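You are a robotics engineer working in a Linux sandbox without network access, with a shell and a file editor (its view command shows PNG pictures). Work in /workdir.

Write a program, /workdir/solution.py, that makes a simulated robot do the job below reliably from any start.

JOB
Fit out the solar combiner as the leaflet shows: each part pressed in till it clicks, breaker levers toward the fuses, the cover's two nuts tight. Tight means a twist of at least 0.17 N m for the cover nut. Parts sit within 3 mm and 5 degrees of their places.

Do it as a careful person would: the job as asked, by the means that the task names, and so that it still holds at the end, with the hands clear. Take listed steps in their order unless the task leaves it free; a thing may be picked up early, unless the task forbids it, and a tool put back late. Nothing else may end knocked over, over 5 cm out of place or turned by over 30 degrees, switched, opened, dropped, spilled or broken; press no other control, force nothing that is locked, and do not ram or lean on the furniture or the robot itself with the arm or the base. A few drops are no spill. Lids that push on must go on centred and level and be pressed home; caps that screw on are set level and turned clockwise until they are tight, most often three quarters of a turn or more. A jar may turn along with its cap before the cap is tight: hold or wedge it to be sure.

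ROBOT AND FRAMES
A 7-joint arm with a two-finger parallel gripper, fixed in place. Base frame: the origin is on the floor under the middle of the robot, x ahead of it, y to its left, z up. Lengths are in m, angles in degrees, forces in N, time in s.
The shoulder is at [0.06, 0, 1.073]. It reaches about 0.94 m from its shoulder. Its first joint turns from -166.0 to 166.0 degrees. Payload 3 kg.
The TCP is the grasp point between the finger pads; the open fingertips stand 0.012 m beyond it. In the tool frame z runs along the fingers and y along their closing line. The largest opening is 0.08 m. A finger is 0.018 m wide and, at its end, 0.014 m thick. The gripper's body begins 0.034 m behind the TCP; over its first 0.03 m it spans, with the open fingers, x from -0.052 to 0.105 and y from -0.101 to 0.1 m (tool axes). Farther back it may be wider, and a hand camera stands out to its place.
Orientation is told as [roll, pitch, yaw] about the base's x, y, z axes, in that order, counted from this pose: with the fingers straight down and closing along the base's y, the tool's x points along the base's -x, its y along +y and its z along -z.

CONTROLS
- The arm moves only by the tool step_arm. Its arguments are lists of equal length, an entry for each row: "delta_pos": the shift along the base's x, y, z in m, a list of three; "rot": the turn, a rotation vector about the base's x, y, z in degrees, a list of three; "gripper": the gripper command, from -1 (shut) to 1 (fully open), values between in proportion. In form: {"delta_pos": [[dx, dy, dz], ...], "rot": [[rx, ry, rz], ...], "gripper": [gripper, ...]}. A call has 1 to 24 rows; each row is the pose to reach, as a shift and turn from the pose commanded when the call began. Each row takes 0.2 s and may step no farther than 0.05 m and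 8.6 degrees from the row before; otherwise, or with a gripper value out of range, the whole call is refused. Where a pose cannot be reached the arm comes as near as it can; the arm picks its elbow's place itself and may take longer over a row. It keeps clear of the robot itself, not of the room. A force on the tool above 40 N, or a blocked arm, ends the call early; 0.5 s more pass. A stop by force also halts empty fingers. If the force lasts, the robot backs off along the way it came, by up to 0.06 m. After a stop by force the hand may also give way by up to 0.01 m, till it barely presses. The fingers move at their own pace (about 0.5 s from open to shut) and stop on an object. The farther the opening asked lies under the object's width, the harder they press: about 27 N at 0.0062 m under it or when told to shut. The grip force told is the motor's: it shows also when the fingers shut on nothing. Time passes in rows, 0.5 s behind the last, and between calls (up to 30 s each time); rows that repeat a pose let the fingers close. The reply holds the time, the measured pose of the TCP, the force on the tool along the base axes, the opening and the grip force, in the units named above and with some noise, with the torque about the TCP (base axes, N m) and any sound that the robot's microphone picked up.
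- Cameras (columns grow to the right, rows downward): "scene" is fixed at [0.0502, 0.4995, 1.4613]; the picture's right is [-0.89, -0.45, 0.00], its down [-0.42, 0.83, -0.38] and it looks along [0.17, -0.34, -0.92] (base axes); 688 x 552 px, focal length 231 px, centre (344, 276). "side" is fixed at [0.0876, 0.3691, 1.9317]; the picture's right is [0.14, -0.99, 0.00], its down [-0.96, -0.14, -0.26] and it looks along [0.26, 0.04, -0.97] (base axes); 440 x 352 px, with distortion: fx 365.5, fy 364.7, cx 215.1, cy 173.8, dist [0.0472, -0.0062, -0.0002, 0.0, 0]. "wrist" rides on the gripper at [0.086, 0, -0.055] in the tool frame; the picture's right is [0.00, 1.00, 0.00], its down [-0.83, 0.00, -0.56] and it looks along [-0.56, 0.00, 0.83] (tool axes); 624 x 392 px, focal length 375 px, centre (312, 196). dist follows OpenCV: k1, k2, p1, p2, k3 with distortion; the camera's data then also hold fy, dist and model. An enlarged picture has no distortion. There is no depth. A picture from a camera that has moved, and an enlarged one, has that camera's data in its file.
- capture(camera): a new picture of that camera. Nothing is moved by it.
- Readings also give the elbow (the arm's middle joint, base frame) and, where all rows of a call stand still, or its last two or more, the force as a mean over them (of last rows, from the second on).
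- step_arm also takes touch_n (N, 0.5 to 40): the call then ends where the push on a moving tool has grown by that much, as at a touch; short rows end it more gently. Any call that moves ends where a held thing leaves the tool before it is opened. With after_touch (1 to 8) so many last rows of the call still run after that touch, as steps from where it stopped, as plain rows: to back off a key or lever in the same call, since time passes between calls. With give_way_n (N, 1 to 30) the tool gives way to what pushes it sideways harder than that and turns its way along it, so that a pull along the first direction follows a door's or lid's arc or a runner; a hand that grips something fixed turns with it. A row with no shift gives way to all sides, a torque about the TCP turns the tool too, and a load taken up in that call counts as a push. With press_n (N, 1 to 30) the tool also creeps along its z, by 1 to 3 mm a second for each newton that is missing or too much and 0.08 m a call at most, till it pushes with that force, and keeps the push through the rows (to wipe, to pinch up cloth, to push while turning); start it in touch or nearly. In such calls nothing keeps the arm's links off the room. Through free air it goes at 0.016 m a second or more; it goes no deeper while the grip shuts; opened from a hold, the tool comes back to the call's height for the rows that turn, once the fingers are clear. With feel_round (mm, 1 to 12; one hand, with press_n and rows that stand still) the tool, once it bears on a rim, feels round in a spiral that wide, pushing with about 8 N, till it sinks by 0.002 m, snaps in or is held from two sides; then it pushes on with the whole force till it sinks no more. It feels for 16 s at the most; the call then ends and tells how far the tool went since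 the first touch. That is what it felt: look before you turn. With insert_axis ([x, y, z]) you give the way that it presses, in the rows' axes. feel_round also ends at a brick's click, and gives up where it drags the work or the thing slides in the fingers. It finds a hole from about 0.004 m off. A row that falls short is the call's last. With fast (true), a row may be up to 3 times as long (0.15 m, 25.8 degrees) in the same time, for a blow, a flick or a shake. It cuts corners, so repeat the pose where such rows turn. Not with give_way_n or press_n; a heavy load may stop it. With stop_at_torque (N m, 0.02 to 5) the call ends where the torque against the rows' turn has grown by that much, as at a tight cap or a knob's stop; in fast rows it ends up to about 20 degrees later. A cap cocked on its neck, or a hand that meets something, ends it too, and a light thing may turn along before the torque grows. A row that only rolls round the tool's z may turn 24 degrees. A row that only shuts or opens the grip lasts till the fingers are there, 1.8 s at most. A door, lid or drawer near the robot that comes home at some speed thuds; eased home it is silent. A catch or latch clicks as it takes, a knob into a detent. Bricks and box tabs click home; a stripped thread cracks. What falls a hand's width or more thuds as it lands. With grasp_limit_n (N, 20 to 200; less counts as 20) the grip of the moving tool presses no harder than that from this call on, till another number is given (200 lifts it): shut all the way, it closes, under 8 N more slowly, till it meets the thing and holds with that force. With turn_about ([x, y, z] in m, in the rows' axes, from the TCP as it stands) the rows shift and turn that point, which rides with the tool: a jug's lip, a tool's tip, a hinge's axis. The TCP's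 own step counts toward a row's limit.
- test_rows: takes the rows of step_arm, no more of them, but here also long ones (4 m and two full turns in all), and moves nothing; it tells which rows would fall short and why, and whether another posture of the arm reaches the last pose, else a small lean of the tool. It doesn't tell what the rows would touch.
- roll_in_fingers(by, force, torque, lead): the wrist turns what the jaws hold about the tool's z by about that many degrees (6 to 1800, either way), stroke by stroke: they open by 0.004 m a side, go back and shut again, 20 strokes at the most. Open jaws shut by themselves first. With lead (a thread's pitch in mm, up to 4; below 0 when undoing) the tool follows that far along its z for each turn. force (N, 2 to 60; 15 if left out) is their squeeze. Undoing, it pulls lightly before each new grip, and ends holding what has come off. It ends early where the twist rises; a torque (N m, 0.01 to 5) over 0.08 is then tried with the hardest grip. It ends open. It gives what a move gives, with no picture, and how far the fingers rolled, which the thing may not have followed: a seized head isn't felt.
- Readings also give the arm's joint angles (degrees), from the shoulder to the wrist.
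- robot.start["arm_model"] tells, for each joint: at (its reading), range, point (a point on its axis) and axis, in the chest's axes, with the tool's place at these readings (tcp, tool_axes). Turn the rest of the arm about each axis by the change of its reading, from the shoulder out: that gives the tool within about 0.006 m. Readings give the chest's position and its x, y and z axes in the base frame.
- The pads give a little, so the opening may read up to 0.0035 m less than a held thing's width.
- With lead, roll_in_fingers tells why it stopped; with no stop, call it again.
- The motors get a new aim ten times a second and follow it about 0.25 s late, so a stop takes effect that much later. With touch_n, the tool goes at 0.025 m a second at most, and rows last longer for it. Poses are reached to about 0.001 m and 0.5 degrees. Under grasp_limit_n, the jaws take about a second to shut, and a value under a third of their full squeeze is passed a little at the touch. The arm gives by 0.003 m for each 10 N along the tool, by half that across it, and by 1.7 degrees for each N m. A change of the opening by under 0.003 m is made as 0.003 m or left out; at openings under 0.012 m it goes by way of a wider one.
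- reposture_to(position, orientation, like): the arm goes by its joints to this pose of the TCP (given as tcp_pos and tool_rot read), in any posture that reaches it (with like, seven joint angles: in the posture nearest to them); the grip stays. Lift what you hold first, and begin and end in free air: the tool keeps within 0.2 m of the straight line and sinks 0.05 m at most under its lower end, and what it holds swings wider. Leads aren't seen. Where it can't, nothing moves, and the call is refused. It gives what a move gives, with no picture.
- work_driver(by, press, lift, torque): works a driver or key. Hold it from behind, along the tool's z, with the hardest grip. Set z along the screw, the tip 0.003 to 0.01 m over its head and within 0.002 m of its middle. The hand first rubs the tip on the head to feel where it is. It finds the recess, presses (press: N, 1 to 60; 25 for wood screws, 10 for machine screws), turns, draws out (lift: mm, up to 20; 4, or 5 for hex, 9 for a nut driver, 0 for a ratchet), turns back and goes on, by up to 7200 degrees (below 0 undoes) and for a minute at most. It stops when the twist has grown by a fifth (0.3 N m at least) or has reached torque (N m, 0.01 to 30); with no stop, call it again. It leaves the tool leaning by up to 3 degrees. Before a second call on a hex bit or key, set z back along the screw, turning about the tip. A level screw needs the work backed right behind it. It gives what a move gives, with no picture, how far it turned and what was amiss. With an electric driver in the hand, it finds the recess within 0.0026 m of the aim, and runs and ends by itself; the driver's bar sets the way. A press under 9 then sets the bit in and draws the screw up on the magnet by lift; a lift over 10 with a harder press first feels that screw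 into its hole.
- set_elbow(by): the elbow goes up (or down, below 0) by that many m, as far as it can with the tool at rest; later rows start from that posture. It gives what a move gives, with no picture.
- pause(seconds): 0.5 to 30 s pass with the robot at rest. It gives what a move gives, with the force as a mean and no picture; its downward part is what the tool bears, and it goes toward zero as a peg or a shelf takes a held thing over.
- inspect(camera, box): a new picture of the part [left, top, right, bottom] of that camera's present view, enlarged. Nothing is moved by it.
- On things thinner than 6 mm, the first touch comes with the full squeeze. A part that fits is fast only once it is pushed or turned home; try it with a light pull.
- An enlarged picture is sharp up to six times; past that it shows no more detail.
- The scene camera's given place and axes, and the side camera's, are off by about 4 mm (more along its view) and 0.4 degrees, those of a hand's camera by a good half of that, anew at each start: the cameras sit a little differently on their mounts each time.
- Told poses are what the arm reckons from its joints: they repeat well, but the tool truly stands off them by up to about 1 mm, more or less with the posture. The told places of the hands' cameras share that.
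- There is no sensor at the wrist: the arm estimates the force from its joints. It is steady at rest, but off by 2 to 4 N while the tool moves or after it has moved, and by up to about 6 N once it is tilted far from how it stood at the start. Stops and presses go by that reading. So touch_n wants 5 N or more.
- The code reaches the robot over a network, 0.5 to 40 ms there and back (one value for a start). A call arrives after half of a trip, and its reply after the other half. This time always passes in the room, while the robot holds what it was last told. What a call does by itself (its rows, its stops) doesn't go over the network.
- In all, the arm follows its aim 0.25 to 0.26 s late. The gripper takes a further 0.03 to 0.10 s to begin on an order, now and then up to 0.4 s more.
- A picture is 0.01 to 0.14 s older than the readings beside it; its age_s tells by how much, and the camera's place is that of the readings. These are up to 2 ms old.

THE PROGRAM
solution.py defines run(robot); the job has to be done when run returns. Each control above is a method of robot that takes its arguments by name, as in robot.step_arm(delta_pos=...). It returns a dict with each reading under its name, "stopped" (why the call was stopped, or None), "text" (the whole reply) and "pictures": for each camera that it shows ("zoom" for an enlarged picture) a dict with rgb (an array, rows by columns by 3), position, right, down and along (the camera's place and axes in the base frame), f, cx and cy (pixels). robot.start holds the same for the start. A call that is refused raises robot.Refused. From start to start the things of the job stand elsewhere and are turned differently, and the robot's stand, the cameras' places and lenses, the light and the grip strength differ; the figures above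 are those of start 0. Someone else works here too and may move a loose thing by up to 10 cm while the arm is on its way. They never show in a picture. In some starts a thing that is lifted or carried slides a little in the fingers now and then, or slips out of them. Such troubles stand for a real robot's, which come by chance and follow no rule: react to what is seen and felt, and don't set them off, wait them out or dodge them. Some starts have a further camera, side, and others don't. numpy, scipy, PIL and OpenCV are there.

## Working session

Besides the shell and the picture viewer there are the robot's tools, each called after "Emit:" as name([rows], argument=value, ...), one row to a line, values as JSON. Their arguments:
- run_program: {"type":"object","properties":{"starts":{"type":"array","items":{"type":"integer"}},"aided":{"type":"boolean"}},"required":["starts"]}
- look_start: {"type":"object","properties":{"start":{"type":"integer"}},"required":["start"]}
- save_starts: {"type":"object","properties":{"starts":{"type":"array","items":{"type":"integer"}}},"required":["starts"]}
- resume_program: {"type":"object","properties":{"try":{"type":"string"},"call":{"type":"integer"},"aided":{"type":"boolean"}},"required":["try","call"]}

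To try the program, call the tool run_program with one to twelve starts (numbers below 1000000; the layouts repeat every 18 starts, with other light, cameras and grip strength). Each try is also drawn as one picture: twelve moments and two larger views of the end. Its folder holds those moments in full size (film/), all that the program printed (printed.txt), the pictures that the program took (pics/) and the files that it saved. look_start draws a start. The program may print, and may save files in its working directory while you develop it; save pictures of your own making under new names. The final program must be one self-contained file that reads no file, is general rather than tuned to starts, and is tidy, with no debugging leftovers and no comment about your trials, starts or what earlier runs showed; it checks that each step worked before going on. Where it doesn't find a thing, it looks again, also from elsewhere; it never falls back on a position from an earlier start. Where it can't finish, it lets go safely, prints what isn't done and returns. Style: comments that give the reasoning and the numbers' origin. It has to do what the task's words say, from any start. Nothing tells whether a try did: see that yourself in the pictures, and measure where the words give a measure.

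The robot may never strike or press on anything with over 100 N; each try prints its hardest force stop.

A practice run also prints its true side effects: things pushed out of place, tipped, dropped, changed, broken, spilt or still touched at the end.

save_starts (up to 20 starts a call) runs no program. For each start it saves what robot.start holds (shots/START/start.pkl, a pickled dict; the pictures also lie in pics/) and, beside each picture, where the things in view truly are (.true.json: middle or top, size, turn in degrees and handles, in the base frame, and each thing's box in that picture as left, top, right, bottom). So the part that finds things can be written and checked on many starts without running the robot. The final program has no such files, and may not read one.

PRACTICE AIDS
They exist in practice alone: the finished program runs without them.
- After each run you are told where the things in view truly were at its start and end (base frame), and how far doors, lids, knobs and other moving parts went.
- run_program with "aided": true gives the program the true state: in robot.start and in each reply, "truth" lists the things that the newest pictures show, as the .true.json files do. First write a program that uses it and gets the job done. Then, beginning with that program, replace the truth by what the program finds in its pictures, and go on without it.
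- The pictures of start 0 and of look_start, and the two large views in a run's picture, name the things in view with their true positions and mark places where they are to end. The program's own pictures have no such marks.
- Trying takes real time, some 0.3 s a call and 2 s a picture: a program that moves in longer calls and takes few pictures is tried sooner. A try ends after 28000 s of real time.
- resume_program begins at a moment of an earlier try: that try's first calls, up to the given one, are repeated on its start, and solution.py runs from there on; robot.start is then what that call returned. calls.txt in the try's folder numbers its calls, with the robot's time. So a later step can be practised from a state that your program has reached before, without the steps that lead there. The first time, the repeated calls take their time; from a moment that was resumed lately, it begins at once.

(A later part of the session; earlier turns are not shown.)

```bash
cd /workdir && cat src/d_models.py src/h_bench.py
```

```text
# ---------------------------------------------------------------- the kit
# All sizes were measured in calibrated close-up pictures.
# The box's frame: origin on the bench under its middle, x toward the breakers, y to the rear.

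FLOOR = 16.3  # the floor of the pockets, which is also the level of the colour marks
POCKET_Y, CLIP_Y = 40.0, -52.0
PLUG_POCKETS = (('red plug', -67.0), ('green plug', -45.5), ('red plug', -24.0))
BREAKER_POCKETS = (24.0, 45.5, 67.0)
FUSE_CLIPS = (('blue fuse', -48.0), ('yellow fuse', -16.0), ('yellow fuse', 16.0), ('blue fuse', 48.0))
POSTS = (-103.0, 103.0)
POST_TOP, STUD_TOP, RIM_TOP = 95.5, 106.0, 33.0


def both(half):
    return -half, half


def _box():
    marks = [(x, CLIP_Y, 12.2, 24.2, kind.split()[0]) for kind, x in FUSE_CLIPS]
    marks += [(x, 8, 16.2, 10.2, kind.split()[0]) for kind, x in PLUG_POCKETS]
    pockets = [x for _, x in PLUG_POCKETS] + list(BREAKER_POCKETS)
    marks += [(x, POCKET_Y + dy, 6.2, 8.2, 'copper') for x in pockets for dy in both(13)]
    prints = [patch((x - w / 2, x + w / 2), (y - d / 2, y + d / 2), FLOOR, colour) for x, y, w, d, colour in marks]
    solids = [block(both(124), span, (0, RIM_TOP)) for span in ((-101, -93), (93, 101))]
    solids += [block(span, both(101), (0, RIM_TOP)) for span in ((-124, -116), (116, 124))]
    solids += [block(both(136), both(12), (0, 5)), block(both(60), (-113, -100), (0, 24))]  # fixing tabs, cable glands
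    solids += [round_bar(16, (0, POST_TOP), centre=(x, 0)) for x in POSTS]
    solids += [round_bar(6, (POST_TOP, STUD_TOP), centre=(x, 0)) for x in POSTS]
    for centre, half in ((-45.5, 23), (45.5, 39.5)):  # the pockets' walls
        y, z = (POCKET_Y - half - 1.5, POCKET_Y + half + 1.5), (0, FLOOR + 11)
        solids += [block((x - 1.5, x + 1.5), y, z) for x in centre + 21.5 * np.arange(-1.5, 2)]
        solids += [block((centre - 33, centre + 33), (e - 1, e + 1), z) for e in (POCKET_Y - half, POCKET_Y + half)]
    for side in both(1):  # the clips' leaves and end stops
        y = sorted(CLIP_Y + side * np.array([15, 26]))
        solids += [block((x + dx - 1.5, x + dx + 1.5), y, (FLOOR, FLOOR + 19), 'copper')
                   for _, x in FUSE_CLIPS for dx in both(8.5)]
        solids += [block(both(56), sorted(CLIP_Y + side * np.array([26.5, 29])), (FLOOR, FLOOR + 17), 'copper')]
    solids += [block(both(82), (-3, 83), (0, FLOOR - 0.5)), block(both(64), (-82, -22), (0, FLOOR - 0.5))]
    solids += [block(both(116), both(93), (0, 6))]
    return Shape(solids, prints, solid_edges=False)


BOX = _box()


class Kind:
    """A sort of loose thing. All its measures are given in mm.

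    sign: the colour that gives it away, about how wide that patch is and where its middle lies.
    rests: the ways it can lie, likeliest first, each with the turn about the vertical after which it looks the same.
    holds: the line along which the fingers close, the width there and where the pads' middle goes; best first.
    top: where the shut fingers can push it down, and the line along which they then lie side by side.
    bulk: the room that it takes up, where that is more than what shows in pictures.
    glint: a sign for use inside the box, where its own would not stand out.
    """

    def __init__(self, name, shape, sign, rests, holds=(), top=None, bulk=None, glint=None):
        self.name, self.shape, self.bulk = name, shape, bulk or shape
        self.sign, self.sign_at = (sign[0], sign[1] * MM), np.array(sign[2]) * MM
        colour, width, point = glint or sign
        self.glint, self.glint_at = (colour, width * MM), np.array(point) * MM
        self.rests, self.round = rests, rests[0][1] == 0
        self.holds = [(np.array(line), width * MM, np.array(point) * MM) for line, width, point in holds]
        self.top = top and (np.array(top[0]) * MM, top[1])

    def tumbles(self):
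        """Ways it may come to lie after a fall, like `rests`: first the usual ones, then slanting ones, then all others."""
        downs = [v for v in itertools.product((-1, -0.4, 0, 0.4, 1), repeat=3) if np.abs(v).max() == 1]
        downs = np.array(downs) / np.linalg.norm(downs, axis=1)[:, None]
        off = np.max([downs @ rest[2, :3] for rest, _ in self.rests], axis=0)
        tilts = [(pose(axes=Rotation.align_vectors([UP], [v])[0].as_matrix()), 360) for v in downs]
        return [self.rests] + [[t for t, near in zip(tilts, off) if low < near <= high] for low, high in ((0.8, 0.99), (0.3, 0.8))]

    def resting(self, rest, position, yaw):
        """The pose in which it lies with its middle above `position`."""
        at = turn('z', yaw) @ rest
        middle = apply(at, self.shape.middle)
        return pose(np.asarray(position) - (middle[0], middle[1], apply(at, self.bulk.corners)[:, 2].min())) @ at

    def levelled(self, at, floor):
        """The pose next to `at` in which one of its axes is vertical and it stands on the floor."""
        axis = at[:3, np.abs(at[2, :3]).argmax()]
        rest = twist(np.r_[0, 0, 0, np.cross(axis * np.sign(axis[2]), UP)]) @ pose(axes=at[:3, :3])
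        return self.resting(rest, (*apply(at, self.shape.middle)[:2], floor), 0)

    def squared(self, at):
        """The same without a change in height, and only if it is nearly level; small tilts are errors of the fit."""
        if self.round and abs(at[2, 2]) < 0.99:  # any side of a nut may count as its back, any of a fuse as its top
            at = at @ turn('z', heading(-at[2]) - 90)
        if self.name.endswith('fuse'):
            at = at @ turn('y', heading(at[2, [2, 0]]))
        level = self.levelled(at, 0)
        level = raised(level, (apply(at, self.shape.middle) - apply(level, self.shape.middle))[2])
        return level if apart(level, at)[1] < 6 else at

    def unspun(self, at, before):
        """A round thing's turn about its own axis does not show, so it is kept as it was."""
        return at @ turn('z', -heading((inverse(before) @ at)[:2, 0])) if self.round else at


X, Y, Z = np.eye(3)
UPRIGHT, UPSIDE_DOWN = np.eye(4), turn('y', 180)
ON_LEFT, ON_RIGHT, ON_BACK = turn('y', -90), turn('y', 90), turn('x', -90)


def _plug(colour):
    shape = Shape([block(both(9), both(22.5), (0, 54), colour, (1.4, 1.0))])
    rests = [(ON_LEFT, 180), (UPRIGHT, 180), (ON_BACK, 180)]
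    holds = [(Y, 45, (0, 0, z)) for z in (43, 27, 11)] + [(Z, 54, (0, y, 27)) for y in (0, -12, 12)]
    holds += [(X, 18, (0, y, z)) for y, z in ((0, 43), (-12, 27), (12, 27), (0, 11))]
    holds += [(Y, 45, (0, 0, z)) for z in (50, 4)]  # by its very end, at the end of the arm's reach
    return Kind(colour + ' plug', shape, (colour, 22, (0, 0, 27)), rests, holds, ((0, 0, 54), Y))


def _fuse(colour):
    solids = [round_bar(14, both(16), colour, axis='y')]
    solids += [round_bar(14.1, span, 'plain', axis='y') for span in ((-25.4, -16), (16, 25.4))]
    holds = [(X, 14, (0, y, 3)) for y in (0, -14, 14, -25, 25)] + [(Y, 51, (x, 0, 3)) for x in (0, -6, 6)]
    return Kind(colour + ' fuse', Shape(solids), (colour, 7, (0, 0, 0)), [(UPRIGHT, 180)], holds, ((0, 0, 7), Y))


def _breaker():  # the lever is on its -y side, the hole for the comb on its +y side
    solids = [block(both(9), both(39), (0, 44.5), 'pale', (1.8, 0)), block(both(9), both(22.5), (44.5, 67), 'pale'),
              block(both(5.8), (-16.3, -7.2), (67, 74), 'blue', (0, 0.6))]
    rests = [(UPRIGHT, 360), (ON_LEFT, 360), (ON_RIGHT, 360)]
    holds = [(Y, 45, (0, 0, 58)), (X, 18, (0, 0, 57)), (Z, 67, (0, 9, 33))] + [(Z, 44.5, (0, y, 22)) for y in both(33)]
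    shape = Shape(solids, [disc(6.5, 0, 31, 44.5)])
    return Kind('breaker', shape, ('blue', 7, (0, -12, 71)), rests, holds, ((0, 9, 67), Y))


def _comb():
    solids = [block(both(28.8), both(6), (10, 23.3), 'dark'), block(both(9.75), both(5.9), (23.3, 43), 'dark')]
    solids += [round_bar(4, (0.5, 10), centre=(x, 0)) for x in (-21.5, 0, 21.5)]
    stripes = [patch(both(27.5), y, (11.5, 15.9), 'copper', (0, np.sign(y), 0)) for y in both(6)]
    holds = [(X, 19.5, (0, 0, 41)), (X, 19.5, (0, 0, 35)), (X, 58, (0, 0, 17)), (Z, 43, (0, 0, 21.5)), (Y, 12, (0, 0, 33))]
    shape = Shape(solids, stripes, 2.0)
    return Kind('comb bar', shape, ('dark', 12, (0, 0, 25)), [(ON_BACK, 360)], holds, ((0, 0, 43), X),
                glint=('copper', 5, (0, 0, 14)))


def _nut():
    shape = Shape([round_bar(14.7, (0, 9.3), 'dark'), round_bar(21.8, (9.3, 23.8), 'dark')])
    holds = [(turn('z', angle)[:3, 0], 22, (0, 0, 17)) for angle in range(0, 180, 30)]
    return Kind('cover nut', shape, ('dark', 12, (0, 0, 15)), [(UPRIGHT, 0), (UPSIDE_DOWN, 0), (ON_BACK, 360)], holds)


def _guard():
    solids = [block(both(68.8), both(33), (0, 33.4), 'orange'), block(both(24.5), both(5), (33.4, 51.8), 'orange')]
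    holds = [(X, 49, (0, 0, 44)), (X, 49, (0, 0, 48)), (Y, 10, (0, 0, 44))] + [(Y, 66, (x, 0, 25)) for x in both(50)]
    shape = Shape(solids, spacing=4)
    return Kind('fuse guard', shape, ('orange', 60, (0, 0, 30)), [(UPRIGHT, 180)], holds, ((0, 0, 52), X))


def _cover():  # only its handle shows well
    handle = block(both(49.8), both(15), (74, 94.5))
    shape = Shape([handle], [patch(both(45), both(14.5), 94.5, 'yellow')], 3)
    bulk = Shape([handle, block(both(124), both(101), (0, 75))], solid_edges=False)
    return Kind('clear cover', shape, ('yellow', 36, (0, 0, 94.5)), [(UPRIGHT, 180)], [(Y, 30, (0, 0, 86))], bulk=bulk)


def _board():  # two tall ribs at one end; those between the fuses are low
    ribs = [block((x - 4, x + 4), both(29), (BOARD_TOP, 19)) for x in (76, 90)]
    shape = Shape([block(both(110), both(32), (0, BOARD_TOP), 'wood')], spacing=4)
    bulk = Shape([block(both(110), both(32), (0, 11))] + ribs, solid_edges=False)
    return Kind('fuse board', shape, ('wood', 90, (50, 0, BOARD_TOP)), [(UPRIGHT, 360)], bulk=bulk)


BOARD_TOP = 8.0
KINDS = {kind.name: kind for kind in (_guard(), _cover(), _board(), _plug('red'), _plug('green'),
                                      _fuse('blue'), _fuse('yellow'), _breaker(), _nut(), _comb())}

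# The leaflet leans back from its lower edge; in its frame y runs up the sheet and z stands out of it.
LEAFLET = Shape([block(both(210), (0, 328), (-6, 0))], solid_edges=False)
LEAFLET_LEAN = turn('x', 54)


class Step:
    """One part and its place in the box (mm).

    entry: how far above its seat it first meets the box. spins: the turns at which it fits.
    inside: the height above its seat under which it is known to have gone in. push: the force (N) to put it in with.
    short: how far above its seat the fingers must let go, to push it home from above afterwards.
    lean: how far the hand may lean meanwhile.
    """

    def __init__(self, name, place, entry, inside, push=26, spins=(0, 180), short=0.0, lean=25):
        self.kind, self.push, self.lean = KINDS[name], push, lean
        self.entry, self.inside, self.short = entry * MM, inside * MM, short * MM
        self.seats = [pose(np.array(place) * MM) @ turn('z', spin) for spin in spins]


STEPS = ([Step(name, (x, POCKET_Y, FLOOR), 12, 5) for name, x in PLUG_POCKETS]
         + [Step('breaker', (x, POCKET_Y, FLOOR - 0.3), 12, 5, spins=(0,)) for x in BREAKER_POCKETS]
         + [Step('comb bar', (BREAKER_POCKETS[1], POCKET_Y + 31, FLOOR + 34.2), 10, 7.5, push=8, short=5.5, lean=46)]
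         + [Step(name, (x, CLIP_Y, FLOOR + 10.3), 16, 4) for name, x in FUSE_CLIPS]
         + [Step('fuse guard', (0, CLIP_Y, 5.7), 30, 4), Step('clear cover', (0, 0, 26.4), 9, 3, push=15)]
         + [Step('cover nut', (x, 0, 101), 10, 12, push=7, spins=range(0, 360, 30), lean=2) for x in POSTS])


# ---------------------------------------------------------------- what is where

# The bench in the box's frame (mm), a little generously; a wall stands past its right end and its rear.
BENCH_X, BENCH_Y = both(610), (-280, 450)
WALLS = Shape([block((620, 700), both(900), (0, 900)), block(both(900), (450, 530), (0, 900))], solid_edges=False)
GONE, LIKELY, CLEAR, SURE = 0.15, 0.35, 0.54, 0.62  # true things mostly score 0.55 to 0.8, shadows and wrong kinds less
CONFIRMED = 0.45  # the score that a part needs in a close picture before it is taken
WHOLE = 0.85  # the share of its edges from which on a thing counts as fully in view


class Thing:
    """A loose thing. `score` tells how well the pictures bore it out."""

    def __init__(self, kind, at, score):
        self.kind, self.at, self.score = kind, at, score
        self.top_known = 'plug' not in kind.name  # a plug's outline is the same either way up
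        self.placed = False  # whether the robot put it there
        self.propped = False  # whether it was found to lie on something other than the bench or the board
        self.view = None  # the last close picture of it
        self.trusted = False  # whether it has ever shown clearly; deep shade may hide it later

    @property
    def sure(self):
        return self.score > (CONFIRMED if self.placed or self.propped else SURE)

    @property
    def middle(self):
        return apply(self.at, self.kind.shape.middle)


class Bench:
    """The box, the leaflet, the loose things and the parts already fitted."""

    def __init__(self, box):
        self.box, self.leaflet = box, None
        self.things, self.fitted = [], []
        self.wanted = list(KINDS.values())

    def fixtures(self):
        return [(BOX, self.box)] + ([(LEAFLET, self.leaflet)] if self.leaflet is not None else [])

    def obstacles(self, besides=None):
        others = [(t.kind.bulk, t.at) for t in self.things + self.fitted if t is not besides]
        return self.fixtures() + [(WALLS, self.box)] + others

    def blockers(self, besides=None):
        """What may hide something. The board is too low for that, and the fuses lie on it."""
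        return self.fixtures() + [(t.kind.shape, t.at) for t in self.things + self.fitted
                                  if t is not besides and t.kind.name != 'fuse board']

    def near(self, at, shapes, within=0.2):
        return [(shape, where) for shape, where in shapes
                if np.linalg.norm(apply(where, shape.middle) - at[:3, 3]) < shape.radius + within]

    def floor_at(self, point, kind):
        """The height of what a thing would lie on there, or None off the bench and in the box."""
        x, y, _ = apply(inverse(self.box), point) / MM
        if not (BENCH_X[0] < x < BENCH_X[1] and BENCH_Y[0] < y < BENCH_Y[1]) or (abs(x) < 126 and abs(y) < 103):
            return None
        for thing in self.things:
            local = apply(inverse(thing.at), point)
            if thing.kind.name == 'fuse board' and kind.shape.radius < 0.05 and (np.abs(local[:2]) < thing.kind.shape.high[:2]).all():
                return TABLE_Z + BOARD_TOP * MM
        return TABLE_Z

    def measure(self, kind, at, pictures, besides=None, reach=3.0, freedom=ON_BENCH, least=0.55):
        """Fits a thing in the pictures that show most of it. Returns its pose and score, or None if none shows `least`."""
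        blockers = self.near(at, self.blockers(besides))
        shares = [p.share_seen(kind.shape, at, blockers) for p in pictures]
        if max(shares) < (WHOLE if kind.name == 'fuse board' else least):  # its ribs look like its ends
            return None
        pictures = [p for p, share in zip(pictures, shares) if share >= min(least, 0.55)]
        found, quality = fit(kind.shape, at, pictures, freedom, reach, blockers=blockers)
        at = kind.unspun(found, at)
        colour = max(float(p.colour_match(kind.shape, at, blockers=blockers)[0]) for p in pictures)
        # Print and glare take up some of every colour. A part of an outline is easier to match than the whole.
        return at, quality * min(1.0, colour / 0.65) * min(1.0, max(shares) + 1 - WHOLE)

    def remeasure(self, thing, pictures, least=0.55):
        kind = thing.kind
        at = thing.at if thing.propped else kind.levelled(thing.at, self.floor_at(thing.middle, kind) or TABLE_Z)
        return self.measure(kind, at, pictures, thing, least=least)

    def is_propped(self, thing, picture):
        """Checks from two sides that a thing lies as high and as level as was thought. If not, corrects its pose."""
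        pictures, sight = [thing.view, picture], thing.view.eye - thing.middle
        usual = self.remeasure(thing, pictures)
        if usual is None or usual[1] > 0.7:
            return False
        finds = (self.measure(thing.kind, pose(sight / sight[2] * up * MM) @ thing.at, pictures, thing, 3.0, TUMBLED)
                 for up in (-8, 0, 8, 16))
        at, score = max(filter(None, finds), key=lambda found: found[1], default=usual)
        off = np.abs(apply(at - usual[0], thing.kind.shape.corners)[:, 2]).max()
        say('two views', round(usual[1], 2), round(score, 2), round(off / MM, 1))  # dev
        if score < max(CONFIRMED, usual[1] + 0.1) or off < 3 * MM:
            return False
        thing.at, thing.score, thing.propped = at, score, True
        return True

    def explain(self, sign, picture, pixel, pictures):
        """The thing that best explains a patch of colour, or None. Each kind's usual way of lying is tried first."""
        ways = [(k, kind, *rest) for kind in self.wanted if kind.sign == sign for k, rest in enumerate(kind.rests)]
        best = None
        for _, kind, rest, period in sorted(ways, key=lambda way: way[0]):
            sign_z = apply(kind.resting(rest, (0, 0, 0), 0), kind.sign_at)[2]
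            floor = self.floor_at(picture.point_at(pixel, TABLE_Z + sign_z), kind)
            if floor is None:
                continue
            spot = picture.point_at(pixel, floor + sign_z)
            step = min(12.0, np.degrees(5 * MM / kind.shape.radius))  # the ends are then 2.5 mm off at most
            poses = [kind.resting(rest, (0, 0, 0), yaw) for yaw in np.arange(0, period or 1, step)]
            poses = [pose(spot - apply(at, kind.sign_at)) @ at for at in poses]
            for at in picture.likeliest(kind.shape, poses, np.clip(sign[1], 12 * MM, 30 * MM), sign[0]):
                found = self.measure(kind, at, pictures, reach=2.0)
                if found and (best is None or found[1] > best.score):
                    best = Thing(kind, *found)
            if best and best.score > SURE:
                break
        return best

    def search(self, sign, picture, pictures):
        """Explains one picture's patches of a colour. Doubtful finds from other pictures are tried afresh."""
        known = [t for t in self.things if t.sure and (t.kind.sign == sign or t.kind.name != 'fuse board')]
        known = self.fixtures() + [(t.kind.shape, t.at) for t in known + self.fitted]
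        tried, pixels = [], picture.patches(*sign, known)
        while len(tried) < 20:
            pixels = [p for p in pixels if all(np.abs(p - other).max() > 4 for other in tried)]
            if not pixels:
                break
            tried.append(pixels[0])
            thing = self.explain(sign, picture, pixels[0], pictures)
            if thing and thing.score > LIKELY:
                self.add(thing)
                known.append((thing.kind.shape, thing.at))
                pixels = picture.patches(*sign, known)  # the rest of the patch may be a neighbour of the same colour

    def blobs(self, kind, pictures, place):
        """Points near a place at which all these views show a kind's colour, where nothing known has it."""
        across, up = np.arange(-0.15, 0.15, 0.004), TABLE_Z + np.arange(0.004, 0.16, 0.004)
        grid = np.stack(np.meshgrid(place[0] + across, place[1] + across, up), -1).reshape(len(across), -1, 3)
        inside = self.fixtures() + [(t.kind.shape, t.at) for t in self.fitted]
        loose = [(t.kind.shape, t.at) for t in self.things if t.sure and t.kind.name != 'fuse board']
        votes = 0
        for p in pictures:
            _, height, _ = p.spread_out(*kind.glint, p.outside(inside, kind.glint[0]) * p.outside(loose))
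            pixels = p.project(grid)
            votes = votes + np.sqrt(p.sample(pixels, height).clip(0) / 2) * p.shows(pixels) / len(pictures)
        grid, votes, found = grid.reshape(-1, 3), votes.ravel(), []
        for thing in self.fitted:
            if thing.kind.bulk is not thing.kind.shape:  # nothing falls through the clear cover
                votes = votes * (thing.kind.bulk.distance(apply(inverse(thing.at), grid)) > 0)
        while votes.max() > 0.3 and len(found) < 5:
            found.append(grid[votes.argmax()])
            votes = votes * (np.linalg.norm((grid - found[-1]) * (1, 1, 0.4), axis=1) > 0.012 + kind.glint[1])
        return found

    def hunt(self, kind, pictures, spots):
        """Searches views from several sides for a thing that lies in any way on anything, its colour at one of these spots."""
        step = min(12.0, np.degrees(6 * MM / kind.shape.radius))
        taken = self.fixtures() + [(t.kind.shape, t.at) for t in self.fitted + self.things if t.sure]
        best = None
        for tilts, spot in itertools.product(kind.tumbles(), spots):
            blockers = self.near(pose(spot), self.blockers())
            around = spot + np.array(list(itertools.product(both(6 * MM), both(6 * MM), [5 * MM])))
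            picture = max(pictures, key=lambda p: p.unblocked(around, blockers).mean() + p.scale(spot) * 1e-5)
            for tilt, period in tilts:
                poses = [pose(spot) @ turn('z', yaw) @ tilt @ pose(-kind.glint_at) for yaw in np.arange(0, period or 1, step)]
                for at in picture.likeliest(kind.shape, poses, 12 * MM, kind.sign[0])[:2]:
                    found = self.measure(kind, at, pictures, reach=4.5, freedom=TUMBLED)
                    thing = found and Thing(kind, *found)
                    if thing and (best is None or thing.score > best.score) and thing.middle[2] > TABLE_Z + 3 * MM and all(
                            shape.distance(apply(inverse(where), [thing.middle])) > 3 * MM for shape, where in taken):
                        best = thing
            if best and best.score > SURE - 0.04:  # parts of it are mostly hidden or in deep shade
                break
        return best

    def update(self, pictures):
        """Checks the known things against whole pictures, then looks for what else they show."""
        doubtful = []
        for thing in list(self.things):
            found = self.remeasure(thing, pictures, WHOLE)
            if found:
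                thing.trusted |= thing.score > CLEAR
                thing.at, thing.score = found[0] if found[1] > CONFIRMED else thing.at, found[1]
                if not thing.sure:  # it may have been moved, or be something else
                    self.things.remove(thing)
                    doubtful.append(thing)
        for sign, picture in itertools.product(dict.fromkeys(kind.sign for kind in self.wanted), pictures):
            self.search(sign, picture, pictures)
        for thing in doubtful:
            if thing.score > (GONE if thing.trusted else LIKELY):
                self.add(thing)

    def add(self, thing):
        """Takes a new find in, unless its place is taken. Dark finds are often shadows, so they give way to all."""
        def overlaps(shape, at):
            return gap(thing.kind.bulk, thing.at, shape, at) < -5 * MM

        there = [t for t in self.things if overlaps(t.kind.bulk, t.at)]
        rivals = [t for t in there if t.kind.sign == thing.kind.sign]
        if thing.kind.sign[0] == 'dark' and there != rivals or any(overlaps(*f) for f in self.fixtures()):
            return
        if all(t.score < thing.score for t in rivals):
            self.things = [t for t in self.things if t not in rivals] + [thing]
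```

```bash
cd /workdir && cat src/c_shape.py src/e_vision.py src/f_fit.py
```

```text
# ---------------------------------------------------------------- shapes

def block(x, y, z, colour=None, bevel=(0, 0)):
    """A block from its three ranges; bevel cuts its lower and its upper rim."""
    rings = [(z[0], bevel[0]), (z[0] + bevel[0], 0), (z[1] - bevel[1], 0), (z[1], bevel[1])]
    return [(a, b, h) for h, cut in rings for a in (x[0] + cut, x[1] - cut) for b in (y[0] + cut, y[1] - cut)], colour


def round_bar(diameter, span, colour=None, centre=(0, 0), axis='z'):
    angles = np.arange(24) * np.pi / 12
    ring = np.c_[np.cos(angles), np.sin(angles)] * diameter / 2 + centre
    return [(a, b, h) if axis == 'z' else (a, h, b) for h in span for a, b in ring], colour


def joined(first, second):
    """The convex solid that spans two others."""
    return first[0] + second[0], first[1]


def patch(x, y, z, colour=None, facing=UP):
    """A printed rectangle: a range along two axes, one number along the axis that it faces."""
    a, b, c, d = itertools.product(*(v if np.ndim(v) else (v,) for v in (x, y, z)))
    return np.array([a, b, d, c], float), colour, np.array(facing, float)


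def disc(diameter, x, y, z, colour=None):
    return np.array(round_bar(diameter, (z,), centre=(x, y))[0])[::2], colour, UP


class Shape:
    """Convex solids and flat prints, with samples along their edges and on their coloured faces."""

    def __init__(self, solids, prints=(), spacing=2.5, solid_edges=True):
        self.planes, self.solids, rows, self.coats = [], [], [], {}
        for corners, colour in solids:
            hull = ConvexHull(np.unique(np.array(corners, float), axis=0) * MM)
            self.planes.append(np.unique(hull.equations.round(6), axis=0))
            self.solids.append(hull.points[hull.vertices])
            for face, others in enumerate(hull.neighbors if solid_edges else ()):
                n1 = hull.equations[face, :3]
                self._coat(colour, hull.points[hull.simplices[face]], n1)
                for k, other in enumerate(others):
                    n2 = hull.equations[other, :3]
                    if face < other and n1 @ n2 < 0.999:
                        a, b = hull.points[np.delete(hull.simplices[face], k)]
                        rows += self._along(a, b, n1, n2, n1 @ n2 < 0.8, spacing)
        for corners, colour, normal in prints:
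            for a, b in zip(corners * MM, np.roll(corners, -1, 0) * MM):
                rows += self._along(a, b, normal, normal, True, spacing)
                self._coat(colour, np.array([a, b, corners.mean(0) * MM]), normal)
        self.point, self.tangent, self.n1, self.n2, self.crease = (
            [np.array(column) for column in zip(*rows)] if rows else [None] * 5)
        self.coats = {colour: [np.array(column) for column in zip(*spots)] for colour, spots in self.coats.items()}
        self.pieces = [(np.array(part[0]) * MM, part[1]) for part in (*solids, *prints)]
        self.parts = {colour: np.concatenate([p for p, own in self.pieces if own == colour]) for colour in self.coats}
        self.corners = np.concatenate(self.solids)
        self.firsts = np.cumsum([0] + [len(s) for s in self.solids[:-1]])
        self.low, self.high = self.corners.min(0), self.corners.max(0)
        self.middle, self.radius = (self.low + self.high) / 2, np.linalg.norm(self.high - self.low) / 2

    @staticmethod
    def _along(a, b, n1, n2, crease, spacing):
        length = np.linalg.norm(b - a)
        count = int(round(length / (spacing * MM))) or int(length > MM)
        return [(a + (b - a) * (k + 1) / (count + 1), (b - a) / length, n1, n2, crease) for k in range(count)]

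    def _coat(self, colour, triangle, normal):
        area = np.linalg.norm(np.cross(triangle[1] - triangle[0], triangle[2] - triangle[0])) / 2
        if colour and area > 4 * MM * MM:
            n = int(np.clip(np.sqrt(area) / (7 * MM), 0, 4))
            shares = np.array([(i, j, n - i - j) for i in range(n + 1) for j in range(n + 1 - i)]) + 0.6
            spots = shares @ triangle / (n + 1.8)
            self.coats.setdefault(colour, []).extend((p, normal * area / len(spots)) for p in spots)

    def distance(self, points):
        """How far points (own frame) lie outside; never more than the true distance."""
        return np.min([(points @ p[:, :3].T + p[:, 3]).max(1) for p in self.planes], axis=0)

    def hides(self, points, eye, grown=-0.3 * MM):
        """Which lines of sight (own frame) pass through the shape."""
        hidden, sight = np.zeros(len(points), bool), eye - points
        nearest = np.clip(((self.middle - points) * sight).sum(1) / (sight ** 2).sum(1), 0, 1)
        near = np.linalg.norm(points + nearest[:, None] * sight - self.middle, axis=1) < self.radius + 3 * MM
        for p in self.planes if near.any() else ():
            depth, rate = points[near] @ p[:, :3].T + p[:, 3] - grown, sight[near] @ p[:, :3].T
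            when = -depth / np.where(np.abs(rate) < 1e-12, 1e-12, rate)
            enter, leave = np.where(rate < 0, when, 0).max(1), np.where(rate >= 0, when, 1).min(1)
            hidden[near] |= np.maximum(enter, 0) < np.minimum(leave, 1)
        return hidden

    def edges(self, at, eye):
        """Indices of the edge samples that show from `eye`: outline, creases and prints."""
        eye = apply(inverse(at), eye)
        sight = eye - self.point
        sight /= np.linalg.norm(sight, axis=1)[:, None]
        c1, c2 = (sight * self.n1).sum(1), (sight * self.n2).sum(1)
        index = np.flatnonzero((c1 * c2 < 0) | (self.crease & (np.minimum(c1, c2) > 0.12)))
        return index[~self.hides(self.point[index], eye)]

    def faces(self, at, eye):
        """For each colour: the points of that colour that show from `eye`, and the area that each stands for."""
        own_eye = apply(inverse(at), eye)
        for colour, (points, areas) in self.coats.items():
            sight = own_eye - points
            weight = (sight * areas).sum(1) / np.linalg.norm(sight, axis=1)
            seen = weight > 0
            seen[seen] = ~self.hides(points[seen], own_eye)
            yield colour, apply(at, points[seen]), weight[seen]


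def gap(first, first_at, second, second_at):
    """The clearance between two shapes, from their extents along separating axes; never more than it truly is."""
    between = inverse(first_at) @ second_at
    rough = np.linalg.norm(apply(between, second.middle) - first.middle) - first.radius - second.radius
    if rough > 0.03:
        return rough
    own, other = np.eye(3), between[:3, :3].T
    axes = np.r_[own, other, np.cross(own[:, None], other).reshape(9, 3), [apply(between, second.middle) * (1, 1, 0)]]
    length = np.linalg.norm(axes, axis=1)
    axes = axes[length > 0.01] / length[length > 0.01, None]
    a, b = first.corners @ axes.T, apply(between, second.corners) @ axes.T
    ahead = np.minimum.reduceat(b, second.firsts) - np.maximum.reduceat(a, first.firsts)[:, None]
    behind = np.minimum.reduceat(a, first.firsts)[:, None] - np.maximum.reduceat(b, second.firsts)
    return float(np.maximum(ahead, behind).max(2).min())


# ---------------------------------------------------------------- pictures

def ramp(value, low, high):
    return np.clip((value - low) / (high - low), 0, 1)


def grey_of(rgb):
    """The colour cast: the median tint of the pixels that are nearly grey, as most of the room is."""
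    pixels = np.asarray(rgb, np.float32)[::3, ::3].reshape(-1, 3) + 1
    tint = pixels / pixels.mean(1, keepdims=True)
    plain = (np.ptp(tint, axis=1) < 0.3) & (pixels.mean(1) > 25) & (pixels.max(1) < 245)
    return np.median(tint[plain], axis=0) if plain.sum() > 50 else np.ones(3, np.float32)


# The kit's colours in the plane (log red/green, log green/blue): hue, its spread and the least strength.
HUES = {'red': (0, 12, 0.20), 'orange': (40, 12, 0.42), 'copper': (40, 15, 0.12), 'wood': (51, 10, 0.14),
        'yellow': (79, 9, 0.26), 'green': (139, 20, 0.12), 'blue': (-115, 20, 0.12)}


class Picture:
    """A picture with its camera. `mount` corrects the told camera pose, in the camera's own axes.

    blockers: (shape, pose) of what stands in the way of the view.
    """

    def __init__(self, data, mount=np.eye(4), grey=None, blockers=()):
        axes = Rotation.from_matrix(np.c_[data['right'], data['down'], data['along']]).as_matrix()
        self.told = pose(data['position'], axes)
        self.focus = np.array([data['f'], data.get('fy', data['f'])])
        self.centre = np.array([data['cx'], data['cy']]) - 0.5
        self.bend = data.get('dist', (0, 0))[:2]
        self.rgb = cv2.GaussianBlur(np.asarray(data['rgb'], np.float32), (0, 0), 0.8)
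        self.grey = grey_of(self.rgb) if grey is None else grey
        self.size = np.array(self.rgb.shape[1::-1])
        self.blockers, self.line_maps = list(blockers), {}
        self.remount(mount)

    def remount(self, mount):
        self.pose = self.told @ mount
        self.eye = self.pose[:3, 3]

    def project(self, points):
        local = (np.asarray(points) - self.eye) @ self.pose[:3, :3]
        flat = local[..., :2] / np.maximum(local[..., 2:], 1e-3)
        r2 = np.minimum((flat ** 2).sum(-1, keepdims=True), 2.0)
        return flat * (1 + self.bend[0] * r2 + self.bend[1] * r2 ** 2) * self.focus + self.centre

    def point_at(self, pixel, z):
        """Where the hand camera's line of sight through a pixel has height z."""
        ray = self.pose[:3, :3] @ np.r_[(pixel - self.centre) / self.focus, 1]
        return self.eye + ray * (z - self.eye[2]) / min(ray[2], -0.05)

    def scale(self, points):
        """Pixels per metre at these points."""
        return self.focus[0] / np.maximum((np.asarray(points) - self.eye) @ self.pose[:3, 2], 1e-3)

    def shows(self, pixels, border=2):
        return ((pixels >= border) & (pixels <= self.size - 1 - border)).all(-1)

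    def sample(self, pixels, image):
        grid = np.clip(pixels, -9, 9999).astype(np.float32).reshape(-1, pixels.shape[-2], 2)
        values = cv2.remap(image, grid, None, cv2.INTER_LINEAR, borderMode=cv2.BORDER_REPLICATE)
        return values.reshape(pixels.shape[:-1] + values.shape[2:])

    def unblocked(self, points, blockers=()):
        seen = self.shows(self.project(points), 4)
        for shape, where in self.blockers + list(blockers):
            back = inverse(where)
            seen[seen] = ~shape.hides(apply(back, points[seen]), apply(back, self.eye), grown=1.5 * MM)
        return seen

    def share_seen(self, shape, at, blockers=()):
        """The share of a shape's edges that nothing hides."""
        return self.unblocked(apply(at, shape.point[shape.edges(at, self.eye)]), blockers).mean()

    def colours(self):
        """How much each pixel looks like each of the kit's colours, 0 to 1."""
        logs = np.log(self.rgb / self.grey + 12).astype(np.float32)  # the offset calms the grain in dark places
        warm, sunny = logs[..., 0] - logs[..., 1], logs[..., 1] - logs[..., 2]
        hue, strength = np.degrees(np.arctan2(sunny, warm)), np.hypot(warm, sunny)
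        maps = {name: ramp(np.abs(wrap(hue - middle)), spread + 9, spread) * ramp(strength, least, least + 0.12)
                for name, (middle, spread, least) in HUES.items()}
        maps['wood'] *= ramp(strength, 0.62, 0.52)
        maps['plain'] = ramp(strength, 0.24, 0.12)
        # Dark and pale are told against the surroundings, since the light falls off along the bench.
        light = logs.mean(2)
        around = cv2.medianBlur(cv2.resize(light * 40, None, fx=0.25, fy=0.25).astype(np.uint8), 31)
        light -= cv2.resize(around, tuple(self.size)).astype(np.float32) / 40
        maps['dark'] = maps['plain'] * ramp(light, -0.12, -0.40)
        maps['pale'] = maps['plain'] * ramp(light, -0.60, 0.15)
        return maps

    def lines(self, colour):
        """The direction of edges as a vector at twice their angle, about 1 long on the sharpest edge nearby."""
        if colour not in self.line_maps:
            layers = np.dstack([np.sqrt(self.rgb + 8), cv2.GaussianBlur(self.colours[colour], (0, 0), 0.8) * 2.5])
            dx, dy = (cv2.Sobel(layers, -1, *order) / 8 for order in ((1, 0), (0, 1)))
            xx, yy, xy = (dx * dx).sum(2), (dy * dy).sum(2), (dx * dy).sum(2)
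            sharpest = cv2.dilate(xx + yy, np.ones((5, 5), np.uint8)) + 0.25 ** 2
            self.line_maps[colour] = 1.4 * cv2.GaussianBlur(np.dstack([xx - yy, 2 * xy]) / sharpest[..., None], (0, 0), 1)
        return self.line_maps[colour]

    def outside(self, shapes, colour=None):
        """A map that is 0 on and just around these shapes, or their pieces of one colour, and 1 elsewhere."""
        free = np.ones(self.rgb.shape[:2], np.float32)
        for shape, at in shapes:
            for corners in [corners for corners, own in shape.pieces if colour in (None, own)]:
                outline = cv2.convexHull(self.project(apply(at, corners)).clip(-5000, 5000).round().astype(np.int32))
                cv2.fillConvexPoly(free, outline, 0)
                cv2.polylines(free, [outline], True, 0, 5)
        return free

    def colour_match(self, shape, at, offsets=np.zeros((1, 2)), blockers=()):
        """How well a shape's colours are borne out (0 to 1), for each of some shifts in pixels."""
        matches = []
        for colour, points, weight in shape.faces(at, self.eye):
            seen = self.unblocked(points, blockers)
            if seen.any():
                values = self.sample(self.project(points[seen]) + offsets[:, None], self.colours[colour])
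                matches.append(values @ weight[seen] / weight[seen].sum())
        return np.mean(matches, axis=0) if matches else np.zeros(len(offsets))

    def line_match(self, shape, at, offsets, colour):
        """How well a shape's edges are borne out (0 to 1), for each of some shifts in pixels."""
        index = shape.edges(at, self.eye)[::2]
        points = apply(at, shape.point[index])
        pixels = self.project(points)
        dx, dy = (self.project(points + shape.tangent[index] @ at[:3, :3].T * MM) - pixels).T
        wanted = np.c_[dy * dy - dx * dx, -2 * dx * dy] * (self.shows(pixels) / (dx * dx + dy * dy + 1e-9))[:, None]
        found = self.sample(pixels + offsets[:, None], self.lines(colour)).reshape(len(offsets), -1)
        return (found @ wanted.ravel().astype(np.float32)).clip(0) / len(index)

    def outline_match(self, shape, at, offsets, colour):
        """How well a colour stops at the outline of a shape's part of that colour (0 to 1), for each shift."""
        outline = cv2.convexHull(self.project(apply(at, shape.parts[colour])).astype(np.float32))[:, 0]
        sides = np.roll(outline, -1, 0) - outline
        lengths = np.linalg.norm(sides, axis=1) + 1e-6
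        ends = np.cumsum(lengths)
        along = (np.arange(32) + 0.5) / 32 * ends[-1]
        k = np.searchsorted(ends, along)
        pixels = outline[k] + sides[k] * (1 + (along - ends[k]) / lengths[k])[:, None]
        outward = 2 * sides[k, ::-1] * (1, -1) / lengths[k, None]
        inner, outer = (self.sample(pixels + side * outward + offsets[:, None], self.colours[colour]) for side in both(1))
        return (inner - outer).mean(1).clip(0)

    def likeliest(self, shape, poses, span, colour):
        """Tries these poses, each slid by up to `span` m along the bench. Returns the few that match best."""
        scale = self.scale(apply(poses[0], shape.middle))
        steps = np.linspace(-span, span, 2 * int(span / max(2 * MM, 1.5 / scale)) + 3) * scale
        offsets = np.array(list(itertools.product(steps, steps)))
        scores = [self.line_match(shape, at, offsets, colour) for at in poses]
        if colour != 'dark':  # shadows run on from dark things
            scores = [(score + self.outline_match(shape, at, offsets, colour)) / 2 for score, at in zip(scores, poses)]
        finds = []
        for score, at in sorted(zip(scores, poses), key=lambda pair: -pair[0].max())[:6]:
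            likely = np.argsort(-score)[:30]
            score = score[likely] * (0.3 + 0.7 * self.colour_match(shape, at, offsets[likely]))
            finds += [(value, at, offsets[k]) for value, k in zip(score, likely)]
        finds.sort(key=lambda find: -find[0])
        chosen = []
        for value, at, offset in finds:
            if value < max(0.15, 0.8 * finds[0][0]) or len(chosen) == 3:
                break
            middle = apply(at, shape.middle)
            at = pose(self.point_at(self.project(middle) + offset, middle[2]) - middle) @ at
            if all(np.abs(apply(at - other, shape.corners)).max() > 3.5 * MM for other in chosen):
                chosen.append(at)
        return chosen

    def spread_out(self, colour, width, free):
        """A colour's map, blurred to suit patches `width` m wide; the same with a peak on each patch; and the blur."""
        sigma = 0.4 * width * self.scale(self.point_at(self.centre, TABLE_Z))
        level = cv2.GaussianBlur(self.colours[colour] * free * self.outside(self.blockers), (0, 0), sigma)
        return level, level + cv2.GaussianBlur(level, (0, 0), 1.5 * sigma), sigma

    def patches(self, colour, width, known):
        """The middles (pixels) of patches of a colour, about `width` m wide or more, that no known shape explains."""
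        level, height, sigma = self.spread_out(colour, width, self.outside(known))
        window = np.ones((2 * int(2 * sigma) + 1,) * 2, np.uint8)
        rows, columns = np.nonzero((height >= cv2.dilate(height, window)) & (level > 0.3))
        return np.c_[columns, rows][np.argsort(-level[rows, columns])].astype(float)


BOX_MATCH = 0.75  # the box's marks match by 0.9 and more, other things by 0.6 at most


def spot_box(picture):
    """Looks for the box's row of colour marks. Returns how well it matches (0 to 1) and the box's pose."""
    step = 2.5 * MM
    xs, ys = np.arange(-0.5, 1.0, step), np.arange(-1.0, 1.0, step)
    pixels = picture.project(np.dstack(np.broadcast_arrays(xs[None], ys[:, None], TABLE_Z + FLOOR * MM)))
    maps = {colour: cv2.GaussianBlur(picture.sample(pixels, picture.colours[colour]) * picture.shows(pixels), (0, 0), 1.2)
            for colour in ('red', 'green', 'blue', 'yellow', 'plain')}  # blurred, so that the best match is a peak
    marks = [(kind.split()[0], x, CLIP_Y + dy, 1.0) for kind, x in FUSE_CLIPS for dy in both(5)]
    marks += [(kind.split()[0], x, 8, 1.0) for kind, x in PLUG_POCKETS]
    marks += [('plain', x, CLIP_Y, 0.5) for x in (-80, -32, 0, 32, 80)] + [('plain', x, -12, 0.5) for x in (-40, 0, 40)]
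    rows, columns = np.nonzero(maps['yellow'] > 0.3)
    best = (0.0, np.eye(4))
    for yaw in range(0, 360, 3) if len(rows) else ():
        for anchor in both(16):  # either yellow mark
            score = 0
            for colour, x, y, weight in marks:
                dx, dy, _ = np.round(apply(turn('z', yaw), [x - anchor, y - CLIP_Y, 0]) * MM / step).astype(int)
                score = score + weight * maps[colour][np.clip(rows + dy, 0, len(ys) - 1),
                                                      np.clip(columns + dx, 0, len(xs) - 1)]
            k = np.argmax(score)
            match = float(score[k]) / sum(mark[3] for mark in marks)
            if match > best[0]:
                best = (match, shift(xs[columns[k]], ys[rows[k]], TABLE_Z) @ turn('z', yaw)
                        @ shift(-anchor * MM, -CLIP_Y * MM))
    return best


def spot_leaflet(pictures, box):
    """Looks behind the box for a sheet that is lighter than the bench. Returns how well it matches, and its pose."""
    along, up = np.linspace(-195, 195, 20), np.linspace(20, 150, 6)
    inside, outside = (np.array([(x, bottom, 0) for x in along] + [(x, y, 0) for x in both(side) for y in up]) * MM
                       for bottom, side in ((6, 203), (-14, 222)))
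    places = np.array(list(itertools.product(range(-300, 301, 10), range(120, 330, 6), [0]))) * MM
    lights = [np.where(p.outside(p.blockers + [(BOX, box)]), np.log(p.rgb.mean(2) + 12), np.nan) for p in pictures]
    lights = [cv2.copyMakeBorder(light[1:-1, 1:-1], 1, 1, 1, 1, cv2.BORDER_CONSTANT, value=np.nan) for light in lights]
    best = (0.0, None)
    for yaw in range(-30, 31, 2):
        leaning = turn('z', yaw) @ LEAFLET_LEAN
        points = [apply(box, places[:, None] + apply(leaning, side)) for side in (inside, outside)]
        step = np.array([p.sample(p.project(points[0]), light) - p.sample(p.project(points[1]), light)
                         for p, light in zip(pictures, lights)])
        score = (np.nansum((step / 0.3).clip(-1, 1), axis=0) / np.isfinite(step).sum(0).clip(1)).mean(1)
        if score.max() > best[0]:
            best = (float(score.max()), box @ pose(places[score.argmax()]) @ leaning)
    return best


# ---------------------------------------------------------------- fitting shapes to pictures

class Edges:
    """The steps in colour that a picture shows across a shape's edges, within `reach` of where they are expected."""

    def __init__(self, picture, shape, at, reach, blockers=()):
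        index = shape.edges(at, picture.eye)
        points = apply(at, shape.point[index])
        pixels, scale = picture.project(points), picture.scale(points)
        along = picture.project(points + shape.tangent[index] @ at[:3, :3].T * MM) - pixels
        length = np.linalg.norm(along, axis=1)
        keep = picture.unblocked(points, blockers) & (length > 0.25 * scale * MM)
        self.picture, self.own, self.pixels, self.scale = picture, shape.point[index[keep]], pixels[keep], scale[keep]
        along = along[keep] / length[keep, None]
        self.normal = np.c_[-along[:, 1], along[:, 0]]
        if not len(self):
            self.offsets = self.strength = np.zeros((0, 1))
            return
        half = int(np.ceil(reach * np.median(self.scale) * 2)) + 5
        steps = np.arange(-half, half + 1) * 0.5
        line = self.pixels[:, None] + steps[:, None] * self.normal[:, None]
        profile = np.mean([picture.sample(line + k * along[:, None], picture.rgb) for k in (-1.5, 0, 1.5)], axis=0)
        profile = np.sqrt(profile + 8)  # evens out the contrast between light and shade
        slope = np.linalg.norm(profile[:, 4:] - profile[:, :-4], axis=2)
        left, mid, right = slope[:, :-2], slope[:, 1:-1], slope[:, 2:]
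        peak = (mid >= left) & (mid > right)
        self.offsets = steps[3:-3] + 0.25 * np.clip((left - right) / np.minimum(left + right - 2 * mid, -1e-6), -2, 2)
        # Grain gives slopes up to about 0.25; the ripples that sharpening leaves beside a step are discounted.
        rival = cv2.dilate(mid, np.ones((1, 15), np.uint8))
        self.strength = peak * mid ** 2 / (mid ** 2 + 0.5 ** 2) * np.clip(2.5 * mid / (rival + 1e-6) - 0.5, 0, 1)

    def __len__(self):
        return len(self.own)

    def misses(self, at, spread):
        """For each sample: how far (m) the likeliest step lies from the edge, and how much it is trusted."""
        here = ((self.picture.project(apply(at, self.own)) - self.pixels) * self.normal).sum(1)
        miss = (self.offsets - here[:, None]) / self.scale[:, None]
        spread = np.maximum(spread, 0.6 / self.scale)[:, None]
        trust = self.strength * np.exp(-0.5 * (miss / spread) ** 2)
        rows, best = np.arange(len(self)), trust.argmax(1)
        return miss[rows, best], trust[rows, best]

    def gradient(self, at):
        """The samples, and the direction in space that moves each across its edge in the picture."""
        points, axes = apply(at, self.own), self.picture.pose[:3, :3]
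        local = (points - self.picture.eye) @ axes
        return points, np.c_[self.normal, -(self.normal * local[:, :2]).sum(1) / local[:, 2]] @ axes.T


ON_BENCH = (20, 20, 0.7, 1.0, 1.0, 20)  # freedom (mm and degrees) of a thing that rests on the bench
TUMBLED = (20, 20, 20, 15, 15, 15)  # that of one which may lie on anything
EDGE_NOISE = 0.4 * MM
INDEPENDENT = 40  # the errors of neighbouring samples go together, so a fit's samples count as this many at most


def fit(shape, at, pictures, freedom=ON_BENCH, reach=3.0, axes=np.eye(3), blockers=()):
    """Moves a shape onto its edges in the pictures, from up to `reach` mm off.

    freedom: how far it may plausibly be shifted along (mm) and turned about (degrees) each of `axes`.
    Returns the pose and the share of its visible edges that the pictures bear out.
    """
    frame = pose(apply(at, shape.middle), axes)
    start, moved = inverse(frame) @ at, np.zeros(6)
    stiffness = np.diag(1 / np.r_[np.array(freedom[:3]) * MM, np.radians(freedom[3:])] ** 2)
    spread = reach * MM * 0.7
    while True:
        found = [e for e in (Edges(p, shape, at, 2 * spread, blockers) for p in pictures) if len(e)]
        count = sum(map(len, found))
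        if count < 12:
            return at, 0.0
        for _ in range(4):
            normal, right = stiffness.copy(), -stiffness @ moved
            for edges in found:
                miss, trust = edges.misses(at, spread)
                points, across = edges.gradient(at)
                rows = np.c_[across @ axes, np.cross(points - apply(at, shape.middle), across) @ axes]
                weighted = rows.T * trust * min(1, INDEPENDENT / count) / max(EDGE_NOISE, spread / 2) ** 2
                normal, right = normal + weighted @ rows, right + weighted @ miss
            moved = moved + np.linalg.solve(normal, right)
            at = frame @ twist(moved) @ start
        if spread < 0.5 * MM:
            return at, float(np.concatenate([e.misses(at, 0.5 * MM)[1] for e in found]).mean())
        spread *= 0.55


def calibrate(box, pictures):
    """Finds the box's pose and the hand camera's mounting error from views of the box from several places.

    Each view may be a little off by itself too, as the arm's reckoning is.
    Returns the box's pose and the mount's correction.
    """
    views = []
    for picture in pictures:
        match, at = spot_box(picture)
        if match > BOX_MATCH and apart(at, box)[0] < 0.03:
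            at, quality = fit(BOX, at, [picture], (10, 10, 4, 0.4, 0.4, 5))
            edges = Edges(picture, BOX, at, MM)
            miss, trust = edges.misses(at, 0.4 * MM)
            if quality > 0.6:
                views.append((edges, edges.pixels + (miss * edges.scale)[:, None] * edges.normal,
                              np.sqrt(trust) / EDGE_NOISE / edges.scale))
    if len(views) < 2:
        raise Trouble('the box does not show clearly in the hand camera')
    # Box: free on the bench. Mount and views: as far off as the robot's description allows.
    sigma = np.r_[0.05, 0.05, 0.5 * MM, 1e-4, 1e-4, 0.2, [2.5 * MM] * 3, [0.004] * 3,
                  ([0.3 * MM] * 3 + [0.0007] * 3) * len(views)]

    def residuals(v):
        out = [v / sigma]
        for k, (edges, target, weight) in enumerate(views):
            edges.picture.remount(twist(v[6:12]) @ twist(v[12 + 6 * k:]))
            pixels = edges.picture.project(apply(box @ twist(v[:6]), edges.own))
            out.append(((pixels - target) * edges.normal).sum(1) * weight)
        return np.concatenate(out)

    v = np.zeros(len(sigma))
    for _ in range(4):
        now = residuals(v)
        jacobian = np.array([(residuals(v + d) - now) / 1e-6 for d in 1e-6 * np.eye(len(v))]).T
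        v -= np.linalg.lstsq(jacobian, now, rcond=None)[0]
    for picture in pictures:
        picture.remount(twist(v[6:12]))
    return box @ twist(v[:6]), twist(v[6:12])
```

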